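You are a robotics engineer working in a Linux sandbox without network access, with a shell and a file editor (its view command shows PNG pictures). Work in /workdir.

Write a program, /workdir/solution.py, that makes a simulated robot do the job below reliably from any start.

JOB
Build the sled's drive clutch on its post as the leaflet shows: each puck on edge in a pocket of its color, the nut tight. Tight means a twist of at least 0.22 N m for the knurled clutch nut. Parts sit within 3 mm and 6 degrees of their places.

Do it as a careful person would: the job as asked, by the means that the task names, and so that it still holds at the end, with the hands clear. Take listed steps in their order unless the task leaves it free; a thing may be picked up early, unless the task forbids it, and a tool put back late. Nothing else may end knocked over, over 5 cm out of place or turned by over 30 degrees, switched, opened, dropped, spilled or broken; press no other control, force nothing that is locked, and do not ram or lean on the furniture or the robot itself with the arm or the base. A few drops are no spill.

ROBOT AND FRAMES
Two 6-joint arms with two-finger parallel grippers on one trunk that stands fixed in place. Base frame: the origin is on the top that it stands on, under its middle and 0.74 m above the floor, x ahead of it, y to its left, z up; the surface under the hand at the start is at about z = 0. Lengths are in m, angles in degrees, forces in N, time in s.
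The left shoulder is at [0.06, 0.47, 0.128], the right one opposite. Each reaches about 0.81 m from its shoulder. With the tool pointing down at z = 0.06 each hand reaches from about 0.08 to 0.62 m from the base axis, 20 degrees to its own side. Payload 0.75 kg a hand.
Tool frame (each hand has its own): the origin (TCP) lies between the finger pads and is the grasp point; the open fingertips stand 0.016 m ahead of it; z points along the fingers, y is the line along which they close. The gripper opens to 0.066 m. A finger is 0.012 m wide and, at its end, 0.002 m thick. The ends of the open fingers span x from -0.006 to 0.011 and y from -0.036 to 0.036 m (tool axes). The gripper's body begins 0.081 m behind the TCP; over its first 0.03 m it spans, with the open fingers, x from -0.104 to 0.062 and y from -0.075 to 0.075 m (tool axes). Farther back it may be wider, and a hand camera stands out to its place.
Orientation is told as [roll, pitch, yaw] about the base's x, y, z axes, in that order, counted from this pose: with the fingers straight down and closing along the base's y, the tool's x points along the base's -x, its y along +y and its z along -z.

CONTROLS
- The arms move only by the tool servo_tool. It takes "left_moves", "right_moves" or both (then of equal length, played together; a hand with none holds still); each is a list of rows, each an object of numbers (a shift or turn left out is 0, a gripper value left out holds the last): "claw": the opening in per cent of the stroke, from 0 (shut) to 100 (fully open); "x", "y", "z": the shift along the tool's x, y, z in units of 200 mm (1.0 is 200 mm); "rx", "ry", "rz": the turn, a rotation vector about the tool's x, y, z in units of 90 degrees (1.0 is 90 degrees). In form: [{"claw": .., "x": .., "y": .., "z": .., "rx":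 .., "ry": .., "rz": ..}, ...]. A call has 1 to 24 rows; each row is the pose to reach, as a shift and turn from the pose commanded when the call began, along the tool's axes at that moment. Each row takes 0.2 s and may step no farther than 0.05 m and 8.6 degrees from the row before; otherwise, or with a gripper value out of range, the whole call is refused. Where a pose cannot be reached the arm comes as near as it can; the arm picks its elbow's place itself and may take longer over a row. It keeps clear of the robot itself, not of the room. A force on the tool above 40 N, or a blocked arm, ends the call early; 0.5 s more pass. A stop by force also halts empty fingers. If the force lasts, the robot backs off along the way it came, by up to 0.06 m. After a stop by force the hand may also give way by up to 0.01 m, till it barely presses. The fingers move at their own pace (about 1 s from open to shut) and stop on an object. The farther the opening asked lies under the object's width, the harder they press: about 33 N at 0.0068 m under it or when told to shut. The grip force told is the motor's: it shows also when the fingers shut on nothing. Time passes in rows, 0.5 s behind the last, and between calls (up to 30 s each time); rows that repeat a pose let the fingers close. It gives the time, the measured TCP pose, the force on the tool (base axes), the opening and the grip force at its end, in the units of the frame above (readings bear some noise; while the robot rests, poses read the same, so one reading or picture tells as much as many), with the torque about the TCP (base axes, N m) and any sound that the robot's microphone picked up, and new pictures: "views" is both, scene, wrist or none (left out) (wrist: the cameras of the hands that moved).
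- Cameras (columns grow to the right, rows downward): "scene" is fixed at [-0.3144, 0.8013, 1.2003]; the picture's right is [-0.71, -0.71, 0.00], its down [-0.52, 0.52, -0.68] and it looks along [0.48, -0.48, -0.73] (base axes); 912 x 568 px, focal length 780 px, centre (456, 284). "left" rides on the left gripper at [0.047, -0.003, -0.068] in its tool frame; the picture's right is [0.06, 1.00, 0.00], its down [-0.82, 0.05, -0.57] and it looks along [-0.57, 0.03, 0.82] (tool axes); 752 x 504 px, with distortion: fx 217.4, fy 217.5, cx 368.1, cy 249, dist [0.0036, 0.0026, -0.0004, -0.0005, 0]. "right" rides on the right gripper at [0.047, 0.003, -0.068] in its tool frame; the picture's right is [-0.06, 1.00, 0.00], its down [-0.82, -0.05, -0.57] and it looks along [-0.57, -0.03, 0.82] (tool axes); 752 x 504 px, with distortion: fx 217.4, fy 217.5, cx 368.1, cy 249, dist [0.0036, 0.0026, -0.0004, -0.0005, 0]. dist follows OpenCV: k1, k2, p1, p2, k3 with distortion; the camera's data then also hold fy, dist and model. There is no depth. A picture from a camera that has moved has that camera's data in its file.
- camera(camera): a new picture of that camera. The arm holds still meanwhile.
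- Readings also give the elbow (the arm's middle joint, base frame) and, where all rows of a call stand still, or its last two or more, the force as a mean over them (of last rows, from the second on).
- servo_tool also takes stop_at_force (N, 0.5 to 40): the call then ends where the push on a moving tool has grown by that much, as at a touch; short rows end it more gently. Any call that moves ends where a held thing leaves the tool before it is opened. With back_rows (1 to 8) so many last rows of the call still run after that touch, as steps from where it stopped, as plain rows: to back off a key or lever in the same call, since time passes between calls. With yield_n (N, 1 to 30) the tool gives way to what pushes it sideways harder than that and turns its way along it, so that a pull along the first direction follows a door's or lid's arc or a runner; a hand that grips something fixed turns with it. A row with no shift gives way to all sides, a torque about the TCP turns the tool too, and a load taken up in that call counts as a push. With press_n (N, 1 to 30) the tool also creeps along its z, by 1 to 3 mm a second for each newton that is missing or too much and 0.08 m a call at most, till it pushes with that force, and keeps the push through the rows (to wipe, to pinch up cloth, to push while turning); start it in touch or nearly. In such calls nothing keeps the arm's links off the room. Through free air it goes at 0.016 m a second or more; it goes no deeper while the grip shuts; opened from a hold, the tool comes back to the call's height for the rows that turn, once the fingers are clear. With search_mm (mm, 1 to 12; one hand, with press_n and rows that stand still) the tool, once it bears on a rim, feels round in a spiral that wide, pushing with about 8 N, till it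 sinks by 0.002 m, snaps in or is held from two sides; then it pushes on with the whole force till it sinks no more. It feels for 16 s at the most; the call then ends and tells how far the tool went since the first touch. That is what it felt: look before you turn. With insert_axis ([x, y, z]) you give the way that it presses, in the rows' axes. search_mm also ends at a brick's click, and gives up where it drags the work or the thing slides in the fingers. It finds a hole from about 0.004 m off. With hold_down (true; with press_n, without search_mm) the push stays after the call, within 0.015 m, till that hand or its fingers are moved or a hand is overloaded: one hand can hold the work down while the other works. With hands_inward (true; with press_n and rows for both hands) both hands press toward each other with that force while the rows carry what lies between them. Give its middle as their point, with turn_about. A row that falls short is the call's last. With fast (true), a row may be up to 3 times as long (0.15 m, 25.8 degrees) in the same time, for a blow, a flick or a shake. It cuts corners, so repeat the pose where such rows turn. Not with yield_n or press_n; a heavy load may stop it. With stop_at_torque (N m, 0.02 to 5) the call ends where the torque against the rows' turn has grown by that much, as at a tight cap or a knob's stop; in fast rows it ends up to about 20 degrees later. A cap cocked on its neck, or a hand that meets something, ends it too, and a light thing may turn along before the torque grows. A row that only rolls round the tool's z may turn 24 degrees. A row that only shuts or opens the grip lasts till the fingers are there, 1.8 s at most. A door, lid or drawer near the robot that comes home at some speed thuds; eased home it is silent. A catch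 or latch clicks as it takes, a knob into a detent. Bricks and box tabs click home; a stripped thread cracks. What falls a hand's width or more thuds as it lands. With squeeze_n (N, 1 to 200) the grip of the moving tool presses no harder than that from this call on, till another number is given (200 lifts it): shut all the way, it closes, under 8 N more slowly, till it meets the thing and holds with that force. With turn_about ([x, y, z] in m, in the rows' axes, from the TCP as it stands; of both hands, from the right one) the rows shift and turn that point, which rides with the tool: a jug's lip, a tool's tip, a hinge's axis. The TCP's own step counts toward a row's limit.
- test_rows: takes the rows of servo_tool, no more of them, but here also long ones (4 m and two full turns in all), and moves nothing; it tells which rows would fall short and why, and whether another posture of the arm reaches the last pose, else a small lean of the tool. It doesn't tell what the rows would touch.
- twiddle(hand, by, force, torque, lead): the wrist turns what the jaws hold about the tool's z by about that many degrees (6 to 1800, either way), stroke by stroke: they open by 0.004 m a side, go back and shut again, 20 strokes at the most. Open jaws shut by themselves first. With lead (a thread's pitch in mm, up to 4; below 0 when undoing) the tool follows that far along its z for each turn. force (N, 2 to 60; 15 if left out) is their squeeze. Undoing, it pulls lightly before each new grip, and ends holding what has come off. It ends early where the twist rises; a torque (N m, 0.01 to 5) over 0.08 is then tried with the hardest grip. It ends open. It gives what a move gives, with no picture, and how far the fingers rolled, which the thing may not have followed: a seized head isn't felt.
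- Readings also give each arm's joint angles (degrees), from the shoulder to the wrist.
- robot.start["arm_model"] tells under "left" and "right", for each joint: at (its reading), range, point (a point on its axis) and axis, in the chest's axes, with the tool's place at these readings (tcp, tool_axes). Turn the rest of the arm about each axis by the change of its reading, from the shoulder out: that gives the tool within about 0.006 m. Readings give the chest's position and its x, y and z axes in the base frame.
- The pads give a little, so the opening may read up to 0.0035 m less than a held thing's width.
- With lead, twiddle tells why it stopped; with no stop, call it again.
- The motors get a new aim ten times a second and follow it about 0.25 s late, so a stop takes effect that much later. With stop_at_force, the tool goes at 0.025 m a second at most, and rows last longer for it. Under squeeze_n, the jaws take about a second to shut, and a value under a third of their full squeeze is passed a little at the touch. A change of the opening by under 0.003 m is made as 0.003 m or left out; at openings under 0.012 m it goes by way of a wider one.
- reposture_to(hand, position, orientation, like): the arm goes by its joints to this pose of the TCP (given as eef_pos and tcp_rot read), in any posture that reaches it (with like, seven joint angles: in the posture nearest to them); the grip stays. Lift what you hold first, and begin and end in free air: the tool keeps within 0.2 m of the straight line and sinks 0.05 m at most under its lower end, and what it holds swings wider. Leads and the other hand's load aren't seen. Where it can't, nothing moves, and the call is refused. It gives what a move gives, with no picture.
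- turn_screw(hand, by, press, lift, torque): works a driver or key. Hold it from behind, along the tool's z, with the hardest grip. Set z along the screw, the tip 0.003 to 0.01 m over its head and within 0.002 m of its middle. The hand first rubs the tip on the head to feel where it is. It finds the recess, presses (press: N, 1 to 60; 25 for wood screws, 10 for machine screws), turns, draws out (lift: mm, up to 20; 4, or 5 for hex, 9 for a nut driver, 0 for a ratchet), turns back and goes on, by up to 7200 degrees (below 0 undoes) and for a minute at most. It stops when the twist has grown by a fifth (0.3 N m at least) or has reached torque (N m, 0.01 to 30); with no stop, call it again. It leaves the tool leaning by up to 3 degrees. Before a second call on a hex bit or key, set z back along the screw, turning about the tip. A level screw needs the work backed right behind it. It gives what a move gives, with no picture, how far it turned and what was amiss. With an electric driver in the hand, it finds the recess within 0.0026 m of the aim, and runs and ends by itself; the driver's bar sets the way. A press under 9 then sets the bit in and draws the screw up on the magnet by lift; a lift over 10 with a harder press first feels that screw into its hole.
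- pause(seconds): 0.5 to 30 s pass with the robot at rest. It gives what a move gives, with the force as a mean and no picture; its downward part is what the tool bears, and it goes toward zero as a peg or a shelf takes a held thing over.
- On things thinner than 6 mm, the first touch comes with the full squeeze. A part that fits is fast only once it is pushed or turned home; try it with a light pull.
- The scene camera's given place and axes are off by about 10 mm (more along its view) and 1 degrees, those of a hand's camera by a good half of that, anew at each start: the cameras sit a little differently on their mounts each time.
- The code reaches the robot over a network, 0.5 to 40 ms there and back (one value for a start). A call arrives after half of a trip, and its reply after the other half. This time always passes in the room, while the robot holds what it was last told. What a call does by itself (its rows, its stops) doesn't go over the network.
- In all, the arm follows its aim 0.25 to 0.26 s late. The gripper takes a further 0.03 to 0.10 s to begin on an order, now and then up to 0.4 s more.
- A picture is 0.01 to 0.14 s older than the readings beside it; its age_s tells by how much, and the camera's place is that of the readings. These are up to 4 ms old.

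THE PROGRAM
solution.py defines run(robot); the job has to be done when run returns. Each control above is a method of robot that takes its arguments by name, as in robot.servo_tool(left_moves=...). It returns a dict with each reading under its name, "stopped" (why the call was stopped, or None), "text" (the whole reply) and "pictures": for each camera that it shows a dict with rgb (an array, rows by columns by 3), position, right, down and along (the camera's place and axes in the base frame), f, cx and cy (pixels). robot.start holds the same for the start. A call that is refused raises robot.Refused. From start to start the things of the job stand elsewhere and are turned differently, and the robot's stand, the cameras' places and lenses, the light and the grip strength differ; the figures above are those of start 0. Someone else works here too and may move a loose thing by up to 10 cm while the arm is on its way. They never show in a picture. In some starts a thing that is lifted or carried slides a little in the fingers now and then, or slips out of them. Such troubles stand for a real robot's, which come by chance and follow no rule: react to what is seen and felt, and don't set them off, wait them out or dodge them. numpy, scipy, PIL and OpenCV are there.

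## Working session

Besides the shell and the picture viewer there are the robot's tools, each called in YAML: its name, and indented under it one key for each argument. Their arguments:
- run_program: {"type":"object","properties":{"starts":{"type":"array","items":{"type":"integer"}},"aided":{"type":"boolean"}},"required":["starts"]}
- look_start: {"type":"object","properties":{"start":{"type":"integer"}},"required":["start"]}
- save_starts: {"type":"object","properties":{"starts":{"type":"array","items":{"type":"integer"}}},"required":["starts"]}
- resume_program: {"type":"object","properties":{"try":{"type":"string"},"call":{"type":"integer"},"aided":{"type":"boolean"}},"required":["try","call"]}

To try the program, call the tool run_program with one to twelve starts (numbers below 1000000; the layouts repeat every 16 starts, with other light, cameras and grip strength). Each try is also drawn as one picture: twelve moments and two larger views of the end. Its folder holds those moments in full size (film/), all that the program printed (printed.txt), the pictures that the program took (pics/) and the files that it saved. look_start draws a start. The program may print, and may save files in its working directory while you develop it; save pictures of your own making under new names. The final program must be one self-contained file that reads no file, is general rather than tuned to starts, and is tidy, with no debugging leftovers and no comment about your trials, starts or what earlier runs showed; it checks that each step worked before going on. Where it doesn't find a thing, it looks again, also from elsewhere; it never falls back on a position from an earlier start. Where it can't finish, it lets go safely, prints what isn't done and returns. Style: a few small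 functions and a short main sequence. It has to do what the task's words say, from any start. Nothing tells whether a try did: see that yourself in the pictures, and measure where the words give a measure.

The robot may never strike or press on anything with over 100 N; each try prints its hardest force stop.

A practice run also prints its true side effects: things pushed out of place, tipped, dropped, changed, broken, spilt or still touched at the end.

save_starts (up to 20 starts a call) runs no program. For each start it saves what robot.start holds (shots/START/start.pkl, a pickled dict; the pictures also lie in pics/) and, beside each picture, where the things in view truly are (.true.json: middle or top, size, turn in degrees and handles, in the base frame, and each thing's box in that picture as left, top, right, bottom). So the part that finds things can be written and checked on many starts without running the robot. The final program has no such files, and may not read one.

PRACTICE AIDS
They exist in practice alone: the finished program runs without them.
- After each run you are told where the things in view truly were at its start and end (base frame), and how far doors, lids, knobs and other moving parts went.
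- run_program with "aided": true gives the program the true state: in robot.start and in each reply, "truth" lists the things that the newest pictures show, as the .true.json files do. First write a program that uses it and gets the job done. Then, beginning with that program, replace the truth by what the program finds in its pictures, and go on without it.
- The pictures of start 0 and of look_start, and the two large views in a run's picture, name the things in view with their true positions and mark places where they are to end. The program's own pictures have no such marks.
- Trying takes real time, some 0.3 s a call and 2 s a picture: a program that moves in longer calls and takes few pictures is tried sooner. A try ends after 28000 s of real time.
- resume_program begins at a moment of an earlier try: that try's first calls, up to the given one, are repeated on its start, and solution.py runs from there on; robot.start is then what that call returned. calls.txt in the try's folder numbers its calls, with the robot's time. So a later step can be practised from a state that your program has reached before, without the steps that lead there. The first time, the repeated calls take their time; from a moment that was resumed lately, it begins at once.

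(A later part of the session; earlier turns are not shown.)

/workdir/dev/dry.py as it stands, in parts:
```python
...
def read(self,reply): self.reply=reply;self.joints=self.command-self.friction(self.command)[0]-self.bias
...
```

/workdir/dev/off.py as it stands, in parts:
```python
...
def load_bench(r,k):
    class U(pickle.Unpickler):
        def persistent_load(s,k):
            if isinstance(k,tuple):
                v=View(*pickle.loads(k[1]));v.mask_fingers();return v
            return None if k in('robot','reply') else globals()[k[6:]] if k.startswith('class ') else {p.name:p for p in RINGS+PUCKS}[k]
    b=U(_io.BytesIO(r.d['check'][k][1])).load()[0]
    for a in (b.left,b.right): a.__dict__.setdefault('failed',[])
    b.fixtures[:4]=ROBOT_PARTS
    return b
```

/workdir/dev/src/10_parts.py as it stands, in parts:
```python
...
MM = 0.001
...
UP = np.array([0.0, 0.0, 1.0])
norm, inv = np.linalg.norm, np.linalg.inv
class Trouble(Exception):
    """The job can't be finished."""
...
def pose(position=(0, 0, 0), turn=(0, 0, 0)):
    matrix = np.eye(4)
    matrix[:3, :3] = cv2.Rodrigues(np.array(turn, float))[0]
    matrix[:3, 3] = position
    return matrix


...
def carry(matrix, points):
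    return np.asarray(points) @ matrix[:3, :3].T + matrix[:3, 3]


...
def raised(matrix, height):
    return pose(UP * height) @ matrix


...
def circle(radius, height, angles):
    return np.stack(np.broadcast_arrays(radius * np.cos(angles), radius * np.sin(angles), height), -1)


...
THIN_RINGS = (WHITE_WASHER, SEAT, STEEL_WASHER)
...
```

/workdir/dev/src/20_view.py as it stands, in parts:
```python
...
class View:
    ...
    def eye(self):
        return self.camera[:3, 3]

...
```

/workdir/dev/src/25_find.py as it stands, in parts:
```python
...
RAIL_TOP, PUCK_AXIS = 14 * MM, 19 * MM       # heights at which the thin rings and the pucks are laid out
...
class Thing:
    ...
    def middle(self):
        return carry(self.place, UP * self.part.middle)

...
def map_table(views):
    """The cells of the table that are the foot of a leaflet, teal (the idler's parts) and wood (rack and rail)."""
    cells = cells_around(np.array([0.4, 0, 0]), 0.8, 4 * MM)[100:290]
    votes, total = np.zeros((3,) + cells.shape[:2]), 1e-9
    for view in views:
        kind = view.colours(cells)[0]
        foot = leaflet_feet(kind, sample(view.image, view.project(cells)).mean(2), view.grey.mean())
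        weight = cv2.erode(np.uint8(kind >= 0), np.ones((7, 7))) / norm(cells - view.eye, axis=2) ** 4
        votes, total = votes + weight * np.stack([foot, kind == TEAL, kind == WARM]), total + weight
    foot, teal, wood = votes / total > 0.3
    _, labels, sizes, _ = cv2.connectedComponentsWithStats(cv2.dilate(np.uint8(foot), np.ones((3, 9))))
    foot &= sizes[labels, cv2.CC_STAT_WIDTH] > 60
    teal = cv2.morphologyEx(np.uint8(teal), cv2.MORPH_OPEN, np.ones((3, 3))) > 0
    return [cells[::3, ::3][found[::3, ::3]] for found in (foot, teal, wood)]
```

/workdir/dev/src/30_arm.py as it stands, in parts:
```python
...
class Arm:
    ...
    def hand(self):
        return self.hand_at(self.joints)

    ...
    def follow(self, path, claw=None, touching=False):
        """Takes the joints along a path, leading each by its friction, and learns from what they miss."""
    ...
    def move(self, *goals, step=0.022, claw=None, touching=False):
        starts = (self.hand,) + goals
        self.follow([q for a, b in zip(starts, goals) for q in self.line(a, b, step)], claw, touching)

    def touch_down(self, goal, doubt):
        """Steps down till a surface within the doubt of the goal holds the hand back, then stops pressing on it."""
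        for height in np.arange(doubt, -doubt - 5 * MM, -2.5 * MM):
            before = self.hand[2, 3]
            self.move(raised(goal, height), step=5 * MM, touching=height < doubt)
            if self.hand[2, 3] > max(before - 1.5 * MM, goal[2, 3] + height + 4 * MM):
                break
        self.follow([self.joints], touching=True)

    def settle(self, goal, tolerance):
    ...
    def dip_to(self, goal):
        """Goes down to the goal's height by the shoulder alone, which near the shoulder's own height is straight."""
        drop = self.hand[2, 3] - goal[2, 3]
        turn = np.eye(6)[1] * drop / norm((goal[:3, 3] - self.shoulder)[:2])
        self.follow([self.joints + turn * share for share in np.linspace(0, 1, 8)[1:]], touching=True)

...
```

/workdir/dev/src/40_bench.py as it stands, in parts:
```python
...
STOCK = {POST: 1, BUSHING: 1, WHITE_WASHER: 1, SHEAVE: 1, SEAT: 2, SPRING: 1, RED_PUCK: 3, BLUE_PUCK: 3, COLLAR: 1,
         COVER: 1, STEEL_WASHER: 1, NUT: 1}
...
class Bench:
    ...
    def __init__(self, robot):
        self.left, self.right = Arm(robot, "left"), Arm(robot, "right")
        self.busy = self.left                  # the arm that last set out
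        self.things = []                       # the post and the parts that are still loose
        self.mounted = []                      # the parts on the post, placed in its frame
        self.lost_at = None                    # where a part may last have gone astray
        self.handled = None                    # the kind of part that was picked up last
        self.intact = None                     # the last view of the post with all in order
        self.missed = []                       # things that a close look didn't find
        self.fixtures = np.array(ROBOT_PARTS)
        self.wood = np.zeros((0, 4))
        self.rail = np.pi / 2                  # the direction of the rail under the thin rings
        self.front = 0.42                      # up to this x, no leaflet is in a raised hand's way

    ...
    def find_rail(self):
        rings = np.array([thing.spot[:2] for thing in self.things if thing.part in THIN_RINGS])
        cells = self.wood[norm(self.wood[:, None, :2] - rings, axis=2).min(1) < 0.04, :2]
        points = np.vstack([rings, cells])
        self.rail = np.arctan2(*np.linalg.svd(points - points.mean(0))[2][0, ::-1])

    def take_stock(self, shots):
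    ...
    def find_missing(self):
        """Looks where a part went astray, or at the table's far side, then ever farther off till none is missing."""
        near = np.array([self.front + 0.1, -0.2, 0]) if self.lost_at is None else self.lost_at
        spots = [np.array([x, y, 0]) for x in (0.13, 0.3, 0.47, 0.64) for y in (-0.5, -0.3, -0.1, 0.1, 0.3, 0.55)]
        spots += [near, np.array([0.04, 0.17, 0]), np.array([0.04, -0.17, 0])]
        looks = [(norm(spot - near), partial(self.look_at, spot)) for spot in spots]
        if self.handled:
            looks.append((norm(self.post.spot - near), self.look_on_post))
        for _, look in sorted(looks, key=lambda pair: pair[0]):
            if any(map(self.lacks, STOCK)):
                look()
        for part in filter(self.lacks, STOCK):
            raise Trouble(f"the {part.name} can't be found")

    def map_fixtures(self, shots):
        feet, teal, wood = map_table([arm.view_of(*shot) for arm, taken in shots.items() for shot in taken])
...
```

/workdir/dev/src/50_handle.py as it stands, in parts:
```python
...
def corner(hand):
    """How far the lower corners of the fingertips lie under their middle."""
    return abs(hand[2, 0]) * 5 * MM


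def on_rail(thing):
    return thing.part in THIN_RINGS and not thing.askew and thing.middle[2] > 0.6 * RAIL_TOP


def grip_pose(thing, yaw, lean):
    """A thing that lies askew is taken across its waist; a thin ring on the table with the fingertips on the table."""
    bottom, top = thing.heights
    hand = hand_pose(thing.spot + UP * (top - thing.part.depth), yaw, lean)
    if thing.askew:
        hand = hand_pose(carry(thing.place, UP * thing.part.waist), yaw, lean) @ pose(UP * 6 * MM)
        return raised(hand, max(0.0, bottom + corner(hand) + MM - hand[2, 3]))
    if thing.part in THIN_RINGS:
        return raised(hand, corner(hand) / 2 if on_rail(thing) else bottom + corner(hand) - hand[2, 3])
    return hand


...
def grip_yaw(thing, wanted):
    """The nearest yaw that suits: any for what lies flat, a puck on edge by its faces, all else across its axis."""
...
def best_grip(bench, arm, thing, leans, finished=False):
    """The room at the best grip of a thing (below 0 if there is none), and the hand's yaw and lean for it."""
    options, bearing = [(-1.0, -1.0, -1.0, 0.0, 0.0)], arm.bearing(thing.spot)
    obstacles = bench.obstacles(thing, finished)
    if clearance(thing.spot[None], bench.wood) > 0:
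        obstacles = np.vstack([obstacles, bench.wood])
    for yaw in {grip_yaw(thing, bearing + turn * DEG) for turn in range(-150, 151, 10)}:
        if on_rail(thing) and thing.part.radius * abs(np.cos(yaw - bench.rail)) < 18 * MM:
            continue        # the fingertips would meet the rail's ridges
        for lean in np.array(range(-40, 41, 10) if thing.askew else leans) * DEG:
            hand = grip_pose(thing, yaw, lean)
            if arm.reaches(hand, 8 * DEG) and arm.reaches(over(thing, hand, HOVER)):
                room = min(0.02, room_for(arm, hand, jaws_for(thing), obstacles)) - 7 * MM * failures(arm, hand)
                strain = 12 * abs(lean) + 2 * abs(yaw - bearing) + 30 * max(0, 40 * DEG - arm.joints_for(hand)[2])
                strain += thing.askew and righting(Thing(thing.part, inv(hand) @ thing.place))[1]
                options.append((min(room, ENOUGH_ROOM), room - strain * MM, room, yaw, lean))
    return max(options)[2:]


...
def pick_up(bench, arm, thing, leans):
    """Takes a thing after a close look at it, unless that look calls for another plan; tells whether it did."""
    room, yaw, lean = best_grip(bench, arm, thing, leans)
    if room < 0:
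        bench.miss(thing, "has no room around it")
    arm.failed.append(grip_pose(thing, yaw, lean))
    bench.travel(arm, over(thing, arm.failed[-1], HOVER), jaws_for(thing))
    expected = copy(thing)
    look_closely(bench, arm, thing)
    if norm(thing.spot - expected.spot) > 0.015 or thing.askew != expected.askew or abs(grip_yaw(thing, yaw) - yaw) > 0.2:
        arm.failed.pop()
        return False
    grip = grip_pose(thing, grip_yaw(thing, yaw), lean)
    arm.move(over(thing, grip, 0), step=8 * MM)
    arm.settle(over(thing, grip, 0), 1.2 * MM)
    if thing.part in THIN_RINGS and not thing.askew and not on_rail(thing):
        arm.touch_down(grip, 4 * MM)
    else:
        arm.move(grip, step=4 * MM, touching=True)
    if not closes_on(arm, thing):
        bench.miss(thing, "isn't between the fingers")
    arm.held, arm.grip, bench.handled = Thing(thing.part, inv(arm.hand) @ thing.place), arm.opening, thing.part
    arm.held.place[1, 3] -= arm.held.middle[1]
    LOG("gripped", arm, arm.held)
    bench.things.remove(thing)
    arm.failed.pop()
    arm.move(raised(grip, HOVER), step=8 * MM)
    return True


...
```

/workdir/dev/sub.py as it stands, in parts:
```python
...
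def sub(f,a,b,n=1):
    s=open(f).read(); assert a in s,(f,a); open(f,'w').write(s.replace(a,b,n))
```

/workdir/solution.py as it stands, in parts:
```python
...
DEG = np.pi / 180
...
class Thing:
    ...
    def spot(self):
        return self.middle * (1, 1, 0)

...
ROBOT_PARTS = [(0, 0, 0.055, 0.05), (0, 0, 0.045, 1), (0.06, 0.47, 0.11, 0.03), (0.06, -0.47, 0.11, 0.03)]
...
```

```bash
cd /workdir/dev && cat sub.py && cat > e1.py <<'EOF'
from sub import *
sub(F,'''    foot &= sizes[labels, cv2.CC_STAT_WIDTH] > 60
''','''    foot &= (sizes[labels, cv2.CC_STAT_WIDTH] > 60) & (cells[..., 0] > 0.33)     # the robot has straight edges, too
''')
sub(A,'''            if self.hand[2, 3] > max(before - 1.5 * MM, goal[2, 3] + height + 4 * MM):
                break
        self.follow([self.joints], touching=True)
''','''            if height < doubt and self.hand[2, 3] > max(before - 1.5 * MM, goal[2, 3] + height + 4 * MM):
                break
        self.follow([self.joints], touching=True)

    def lower_to(self, goal):
        """Goes down around a thing, and makes up for a small shortfall."""
        self.move(goal, step=4 * MM, touching=True)
        short = self.hand[2, 3] - goal[2, 3]
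        if 2 * MM < short < 7 * MM:
            self.dip_to(raised(goal, -0.8 * short))
''')
sub(N,'''        self.rail = np.pi / 2                  # the direction of the rail under the thin rings
''','''        self.rail = np.eye(4)                  # the rail under the thin rings, which runs along this pose's x
''')
sub(N,'''        self.rail = np.arctan2(*np.linalg.svd(points - points.mean(0))[2][0, ::-1])
''','''        self.rail = pose((*rings.mean(0), 0), UP * np.arctan2(*np.linalg.svd(points - points.mean(0))[2][0, ::-1]))
''')
sub(N,'''        for part in filter(self.lacks, STOCK):
            raise Trouble(f"the {part.name} can't be found")
''','''        for part in filter(self.lacks, STOCK):
            ruled_out, self.missed = self.missed, []       # spots that were given up get another chance
            raise (Mishap if ruled_out else Trouble)(f"the {part.name} can't be found")
''')
sub(H,'''def on_rail(thing):
    return thing.part in THIN_RINGS and not thing.askew and thing.middle[2] > 0.6 * RAIL_TOP


def grip_pose(thing, yaw, lean):
''','''def lies_low(bench, thing):
    """Whether it is a thin ring on the table, with at most its rim on the rail's foot."""
    beside_rail = abs(carry(inv(bench.rail), thing.spot)[1]) > 0.02
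    return thing.part in THIN_RINGS and not thing.askew and thing.middle[2] < (2 if beside_rail else 0.6) * RAIL_TOP


def meets_rail(bench, thing, yaw):
    """Whether the fingertips would meet the ridges of the rail under a thin ring."""
    on_rail = thing.part in THIN_RINGS and not thing.askew and not lies_low(bench, thing)
    return on_rail and thing.part.radius * abs(circle(1, 0, yaw) @ bench.rail[:3, 0]) < 18 * MM


def grip_pose(bench, thing, yaw, lean):
''')
sub(H,'''corner(hand) / 2 if on_rail(thing) else bottom + corner(hand) - hand[2, 3])''','''bottom + corner(hand) - hand[2, 3] if lies_low(bench, thing) else corner(hand) / 2)''')
sub(H,'''        if on_rail(thing) and thing.part.radius * abs(np.cos(yaw - bench.rail)) < 18 * MM:
            continue        # the fingertips would meet the rail's ridges
''','''        if meets_rail(bench, thing, yaw):
            continue
''')
sub(H,'hand = grip_pose(thing, yaw, lean)','hand = grip_pose(bench, thing, yaw, lean)')
sub(H,'arm.failed.append(grip_pose(thing, yaw, lean))','arm.failed.append(grip_pose(bench, thing, yaw, lean))')
sub(H,'''    if norm(thing.spot - expected.spot) > 0.015 or thing.askew != expected.askew or abs(grip_yaw(thing, yaw) - yaw) > 0.2:
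        arm.failed.pop()
        return False
    grip = grip_pose(thing, grip_yaw(thing, yaw), lean)
''','''    lies_otherwise = thing.askew != expected.askew or lies_low(bench, thing) != lies_low(bench, expected)
    if lies_otherwise or norm(thing.spot - expected.spot) > 0.015 or abs(grip_yaw(thing, yaw) - yaw) > 0.2:
        arm.failed.pop()
        return False
    grip = grip_pose(bench, thing, grip_yaw(thing, yaw), lean)
''')
sub(H,'''    if thing.part in THIN_RINGS and not thing.askew and not on_rail(thing):
        arm.touch_down(grip, 4 * MM)
    else:
        arm.move(grip, step=4 * MM, touching=True)
''','''    if lies_low(bench, thing):
        arm.touch_down(grip, 4 * MM)
    else:
        arm.lower_to(grip)
''')
EOF
python e1.py; grep -n "rail" src/*.py | cut -c1-170; grep -n "rail\|grip_pose" *.py | grep -v "^e1" | cut -c1-150; cat dry.py
```

```text
import os
S='/workdir/dev/src/'
P,V,F,A,N,H,B=[S+n for n in '10_parts.py 20_view.py 25_find.py 30_arm.py 40_bench.py 50_handle.py 60_build.py'.split()]
W='/workdir/dev/wrap.py'
def sub(f,a,b,n=1):
    s=open(f).read(); assert a in s,(f,a); open(f,'w').write(s.replace(a,b,n))
src/20_view.py:95:        trail = pixels[:, None] + steps[:, None] * normals[:, None]
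src/20_view.py:96:        step, share = self.edge_strength(trail, normals[:, None])
src/20_view.py:99:        clearness = peak * share ** 2 / (share ** 2 + 0.04 ** 2) * (sample(self.clear, trail) > 0.99)
src/25_find.py:197:    """The cells of the table that are the foot of a leaflet, teal (the idler's parts) and wood (rack and rail)."""
src/40_bench.py:58:        self.rail = np.eye(4)                  # the rail under the thin rings, which runs along this pose's x
src/40_bench.py:128:        self.find_rail()
src/40_bench.py:130:    def find_rail(self):
src/40_bench.py:134:        self.rail = pose((*rings.mean(0), 0), UP * np.arctan2(*np.linalg.svd(points - points.mean(0))[2][0, ::-1]))
src/50_handle.py:21:    """Whether it is a thin ring on the table, with at most its rim on the rail's foot."""
src/50_handle.py:22:    beside_rail = abs(carry(inv(bench.rail), thing.spot)[1]) > 0.02
src/50_handle.py:23:    return thing.part in THIN_RINGS and not thing.askew and thing.middle[2] < (2 if beside_rail else 0.6) * RAIL_TOP
src/50_handle.py:26:def meets_rail(bench, thing, yaw):
src/50_handle.py:27:    """Whether the fingertips would meet the ridges of the rail under a thin ring."""
src/50_handle.py:28:    on_rail = thing.part in THIN_RINGS and not thing.askew and not lies_low(bench, thing)
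src/50_handle.py:29:    return on_rail and thing.part.radius * abs(circle(1, 0, yaw) @ bench.rail[:3, 0]) < 18 * MM
src/50_handle.py:78:        if meets_rail(bench, thing, yaw):
dry.py:29:            g=grip_pose(t,yaw,lean);b.travel(arm,over(t,g,HOVER));arm.move(g,step=4*MM);arm.move(raised(g,HOVER),step=8*MM)
pl1.py:11:    b.find_rail()
pl1.py:25:                held=Thing(t.part,inv(grip_pose(t,g[1],g[2]))@t.place)
pl1.py:29:    print(s,round(time.time()-t0),'rail %d'%(b.rail/DEG),' '.join(o),flush=True)
sol_022.py:259:        trail = pixels[:, None] + steps[:, None] * normals[:, None]
sol_022.py:260:        step, share = self.edge_strength(trail, normals[:, None])
sol_022.py:263:        clearness = peak * share ** 2 / (share ** 2 + 0.04 ** 2) * (sample(self.clear, trail) > 0.99)
sol_022.py:522:    """The cells of the table that are the foot of a leaflet, teal (the idler's parts) and wood (rack and rail)."""
sol_022.py:833:        self.rail = np.pi / 2                  # the direction of the rail under the thin rings
sol_022.py:897:        self.find_rail()
sol_022.py:899:    def find_rail(self):
sol_022.py:903:        self.rail = np.arctan2(*np.linalg.svd(points - points.mean(0))[2][0, ::-1])
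sol_022.py:1001:def on_rail(thing):
sol_022.py:1005:def grip_pose(thing, yaw, lean):
sol_022.py:1013:        return raised(hand, corner(hand) / 2 if on_rail(thing) else bottom + corner(hand) - hand[2, 3])
sol_022.py:1045:        if on_rail(thing) and thing.part.radius * abs(np.cos(yaw - bench.rail)) < 18 * MM:
sol_022.py:1046:            continue        # the fingertips would meet the rail's ridges
sol_022.py:1048:            hand = grip_pose(thing, yaw, lean)
sol_022.py:1077:    bench.travel(arm, over(thing, grip_pose(thing, yaw, lean), HOVER), jaws_for(thing))
sol_022.py:1082:    grip = grip_pose(thing, grip_yaw(thing, yaw), lean)
sol_022.py:1085:    if thing.part in THIN_RINGS and not thing.askew and not on_rail(thing):
sol_032.py:261:        trail = pixels[:, None] + steps[:, None] * normals[:, None]
sol_032.py:262:        step, share = self.edge_strength(trail, normals[:, None])
sol_032.py:265:        clearness = peak * share ** 2 / (share ** 2 + 0.04 ** 2) * (sample(self.clear, trail) > 0.99)
sol_032.py:545:    """The cells of the table that are the foot of a leaflet, teal (the idler's parts) and wood (rack and rail)."""
sol_032.py:856:        self.rail = np.pi / 2                  # the direction of the rail under the thin rings
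sol_032.py:920:        self.find_rail()
sol_032.py:922:    def find_rail(self):
sol_032.py:926:        self.rail = np.arctan2(*np.linalg.svd(points - points.mean(0))[2][0, ::-1])
sol_032.py:1050:def on_rail(thing):
sol_032.py:1054:def grip_pose(thing, yaw, lean):
sol_032.py:1062:        return raised(hand, corner(hand) / 2 if on_rail(thing) else bottom + corner(hand) - hand[2, 3])
sol_032.py:1094:        if on_rail(thing) and thing.part.radius * abs(np.cos(yaw - bench.rail)) < 18 * MM:
sol_032.py:1095:            continue        # the fingertips would meet the rail's ridges
sol_032.py:1097:            hand = grip_pose(thing, yaw, lean)
sol_032.py:1124:    bench.travel(arm, over(thing, grip_pose(thing, yaw, lean), HOVER), jaws_for(thing))
sol_032.py:1129:    grip = grip_pose(thing, grip_yaw(thing, yaw), lean)
sol_032.py:1132:    if thing.part in THIN_RINGS and not thing.askew and not on_rail(thing):
sol_035.py:262:        trail = pixels[:, None] + steps[:, None] * normals[:, None]
sol_035.py:263:        step, share = self.edge_strength(trail, normals[:, None])
sol_035.py:266:        clearness = peak * share ** 2 / (share ** 2 + 0.04 ** 2) * (sample(self.clear, trail) > 0.99)
sol_035.py:546:    """The cells of the table that are the foot of a leaflet, teal (the idler's parts) and wood (rack and rail)."""
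sol_035.py:860:        self.rail = np.pi / 2                  # the direction of the rail under the thin rings
sol_035.py:924:        self.find_rail()
sol_035.py:926:    def find_rail(self):
sol_035.py:930:        self.rail = np.arctan2(*np.linalg.svd(points - points.mean(0))[2][0, ::-1])
sol_035.py:1060:def on_rail(thing):
sol_035.py:1064:def grip_pose(thing, yaw, lean):
sol_035.py:1072:        return raised(hand, corner(hand) / 2 if on_rail(thing) else bottom + corner(hand) - hand[2, 3])
sol_035.py:1104:        if on_rail(thing) and thing.part.radius * abs(np.cos(yaw - bench.rail)) < 18 * MM:
sol_035.py:1105:            continue        # the fingertips would meet the rail's ridges
sol_035.py:1107:            hand = grip_pose(thing, yaw, lean)
sol_035.py:1135:    bench.travel(arm, over(thing, grip_pose(thing, yaw, lean), HOVER), jaws_for(thing))
sol_035.py:1140:    grip = grip_pose(thing, grip_yaw(thing, yaw), lean)
sol_035.py:1143:    if thing.part in THIN_RINGS and not thing.askew and not on_rail(thing):
sol_036.py:262:        trail = pixels[:, None] + steps[:, None] * normals[:, None]
sol_036.py:263:        step, share = self.edge_strength(trail, normals[:, None])
sol_036.py:266:        clearness = peak * share ** 2 / (share ** 2 + 0.04 ** 2) * (sample(self.clear, trail) > 0.99)
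sol_036.py:546:    """The cells of the table that are the foot of a leaflet, teal (the idler's parts) and wood (rack and rail)."""
sol_036.py:862:        self.rail = np.pi / 2                  # the direction of the rail under the thin rings
sol_036.py:926:        self.find_rail()
sol_036.py:928:    def find_rail(self):
sol_036.py:932:        self.rail = np.arctan2(*np.linalg.svd(points - points.mean(0))[2][0, ::-1])
sol_036.py:1062:def on_rail(thing):
sol_036.py:1066:def grip_pose(thing, yaw, lean):
sol_036.py:1074:        return raised(hand, corner(hand) / 2 if on_rail(thing) else bottom + corner(hand) - hand[2, 3])
sol_036.py:1106:        if on_rail(thing) and thing.part.radius * abs(np.cos(yaw - bench.rail)) < 18 * MM:
sol_036.py:1107:            continue        # the fingertips would meet the rail's ridges
sol_036.py:1109:            hand = grip_pose(thing, yaw, lean)
sol_036.py:1139:    bench.travel(arm, over(thing, grip_pose(thing, yaw, lean), HOVER), jaws_for(thing))
sol_036.py:1144:    grip = grip_pose(thing, grip_yaw(thing, yaw), lean)
sol_036.py:1147:    if thing.part in THIN_RINGS and not thing.askew and not on_rail(thing):
sol_043.py:267:        trail = pixels[:, None] + steps[:, None] * normals[:, None]
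sol_043.py:268:        step, share = self.edge_strength(trail, normals[:, None])
sol_043.py:271:        clearness = peak * share ** 2 / (share ** 2 + 0.04 ** 2) * (sample(self.clear, trail) > 0.99)
sol_043.py:555:    """The cells of the table that are the foot of a leaflet, teal (the idler's parts) and wood (rack and rail)."""
sol_043.py:877:        self.rail = np.pi / 2                  # the direction of the rail under the thin rings
sol_043.py:947:        self.find_rail()
sol_043.py:949:    def find_rail(self):
sol_043.py:953:        self.rail = np.arctan2(*np.linalg.svd(points - points.mean(0))[2][0, ::-1])
sol_043.py:1084:def on_rail(thing):
sol_043.py:1088:def grip_pose(thing, yaw, lean):
sol_043.py:1096:        return raised(hand, corner(hand) / 2 if on_rail(thing) else bottom + corner(hand) - hand[2, 3])
sol_043.py:1134:        if on_rail(thing) and thing.part.radius * abs(np.cos(yaw - bench.rail)) < 18 * MM:
sol_043.py:1135:            continue        # the fingertips would meet the rail's ridges
sol_043.py:1137:            hand = grip_pose(thing, yaw, lean)
sol_043.py:1167:    arm.failed.append(grip_pose(thing, yaw, lean))
sol_043.py:1174:    grip = grip_pose(thing, grip_yaw(thing, yaw), lean)
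sol_043.py:1177:    if thing.part in THIN_RINGS and not thing.askew and not on_rail(thing):
stock1.py:5:    b.left,b.right=A[0][0],A[1][0];b.things=[];b.mounted=[];b.missed=[];b.fixtures=np.array(ROBOT_PARTS);b.rail=np.pi/2
stock1.py:16:    r,b,shots=bench_of(sys.argv[1]);b.take_stock(shots);b.find_rail()
stock1.py:17:    print('front',b.front,'rail',b.rail/DEG,[a.error/DEG for a in (b.left,b.right)])
stock1.py:20:    pickle.dump(dict(fixtures=b.fixtures,wood=b.wood,front=b.front,rail=b.rail,things=[(t.part.name,t.place,t.match) for t in b.things],e
t2.py:10:    print(os.path.basename(d),'front %.2f'%b.front,'rail %d'%(b.rail/DEG),[('%.2f..%.2f'%s,'x %.2f..%.2f'%(F[(F[:,1]>=s[0])&(F[:,1]<=s[1]),0]
"""dry run of travels: row sizes and joint ranges"""
from off import *
worst=dict(step=0,turn=0,over=-9,rows=0,n=0)
class Rob:
    def __init__(s,arm): s.arm=arm
    def servo_tool(s,**k):
        last=np.eye(4)
        for row in list(k.values())[0]:
            T=pose(np.array([row[k] for k in 'xyz'])*.2,np.array([row[k] for k in('rx','ry','rz')])*np.pi/2);d=inv(last)@T;last=T
            worst['step']=max(worst['step'],norm(d[:3,3]));worst['turn']=max(worst['turn'],norm(turn_of(d))/DEG);worst['rows']+=1
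        worst['n']+=1;return dict(stopped=None,text='')
def read(self,reply): self.reply=reply;self.joints=self.command-self.friction(self.command)[0]-self.bias
Arm.read=read
def send(self,commands,claw=None):
    for q in commands:
        d=inv(self.forward(self.command))@self.forward(q);self.command=q
        worst['step']=max(worst['step'],norm(d[:3,3]));worst['turn']=max(worst['turn'],norm(turn_of(d))/DEG);worst['over']=max(worst['over'],np.max(q-HIGHEST)/DEG,np.max(LOWEST-q)/DEG);worst['rows']+=1
    worst['n']+=1;self.joints=commands[-1]-self.friction(commands[-1])[0]-self.bias
rng=np.random.default_rng(0)
for d in sys.argv[1:]:
    b=load_bench(Run('/workdir/runs/'+d),0)
    for k in worst: worst[k]=0
    for a in (b.left,b.right): a.robot=Rob(a)
    for t in b.things:
        if t.part is POST: continue
        for arm in (b.left,b.right):
            room,yaw,lean=best_grip(b,arm,t,ANY_LEAN)
            if room<0: continue
            g=grip_pose(t,yaw,lean);b.travel(arm,over(t,g,HOVER));arm.move(g,step=4*MM);arm.move(raised(g,HOVER),step=8*MM)
            arm.held=Thing(t.part,inv(g)@t.place);arm.opening=t.width
            if t.part not in (SHEAVE,): b.travel(arm,raised(free_spot(b,arm),.025))
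            arm.held=None
            b.travel(b.left,hand_pose(b.post.spot+UP*OVER_POST,b.left.bearing(b.post.spot)+rng.uniform(-150,150)*DEG))
    print(d,{k:round(float(x),3) for k,x in worst.items()},flush=True)
```

```bash
cd /workdir/dev && cat > e2.py <<'EOF'
from sub import *
sub(N,'''        self.rail = pose((*rings.mean(0), 0), UP * np.arctan2(*np.linalg.svd(points - points.mean(0))[2][0, ::-1]))
''','''        x, y = np.linalg.svd(points - points.mean(0))[2][0]
        self.rail = pose((*np.median(rings, 0), 0), UP * np.arctan2(y, x))
''')
sub('/workdir/dev/dry.py','grip_pose(t,','grip_pose(b,t,')
sub('/workdir/dev/off.py',"    b.fixtures[:4]=ROBOT_PARTS\n","    b.fixtures[:4]=ROBOT_PARTS\n    if np.ndim(b.rail)==0: b.rail=pose((*np.median([t.spot[:2] for t in b.things if t.part in THIN_RINGS]+[(0,0)]*(not any(t.part in THIN_RINGS for t in b.things)),0),0),UP*b.rail)\n")
sub('/workdir/dev/stock1.py',"'rail',b.rail/DEG","'rail',b.rail[:2,[0,3]].T")
EOF
python e2.py; (python dry.py 043_start104 043_start113 & python stock1.py /workdir/runs/043_start115 | head -1; wait); cat build.sh; ./build.sh; cp ../solution.py sol_044.py; python -c "import ast;ast.parse(open('/workdir/solution.py').read())"
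```

```text
043_start104 {'step': 0.038, 'turn': 6.848, 'over': 0.0, 'rows': 4385.0, 'n': 246.0}
043_start113 {'step': 0.04, 'turn': 6.583, 'over': 0.0, 'rows': 3541.0, 'n': 226.0}
front 0.5460000000000008 rail [[ 0.01  1.  ]
#!/bin/bash
# usage: build.sh [experiment.py]   (dev build with logging);  build.sh final
cd /workdir
if [ "$1" = final ]; then cat dev/src/*.py > solution.py; else cat dev/src/*.py $1 dev/wrap.py > solution.py; fi
python3 -m py_compile solution.py && wc -l solution.py
1715 solution.py
```

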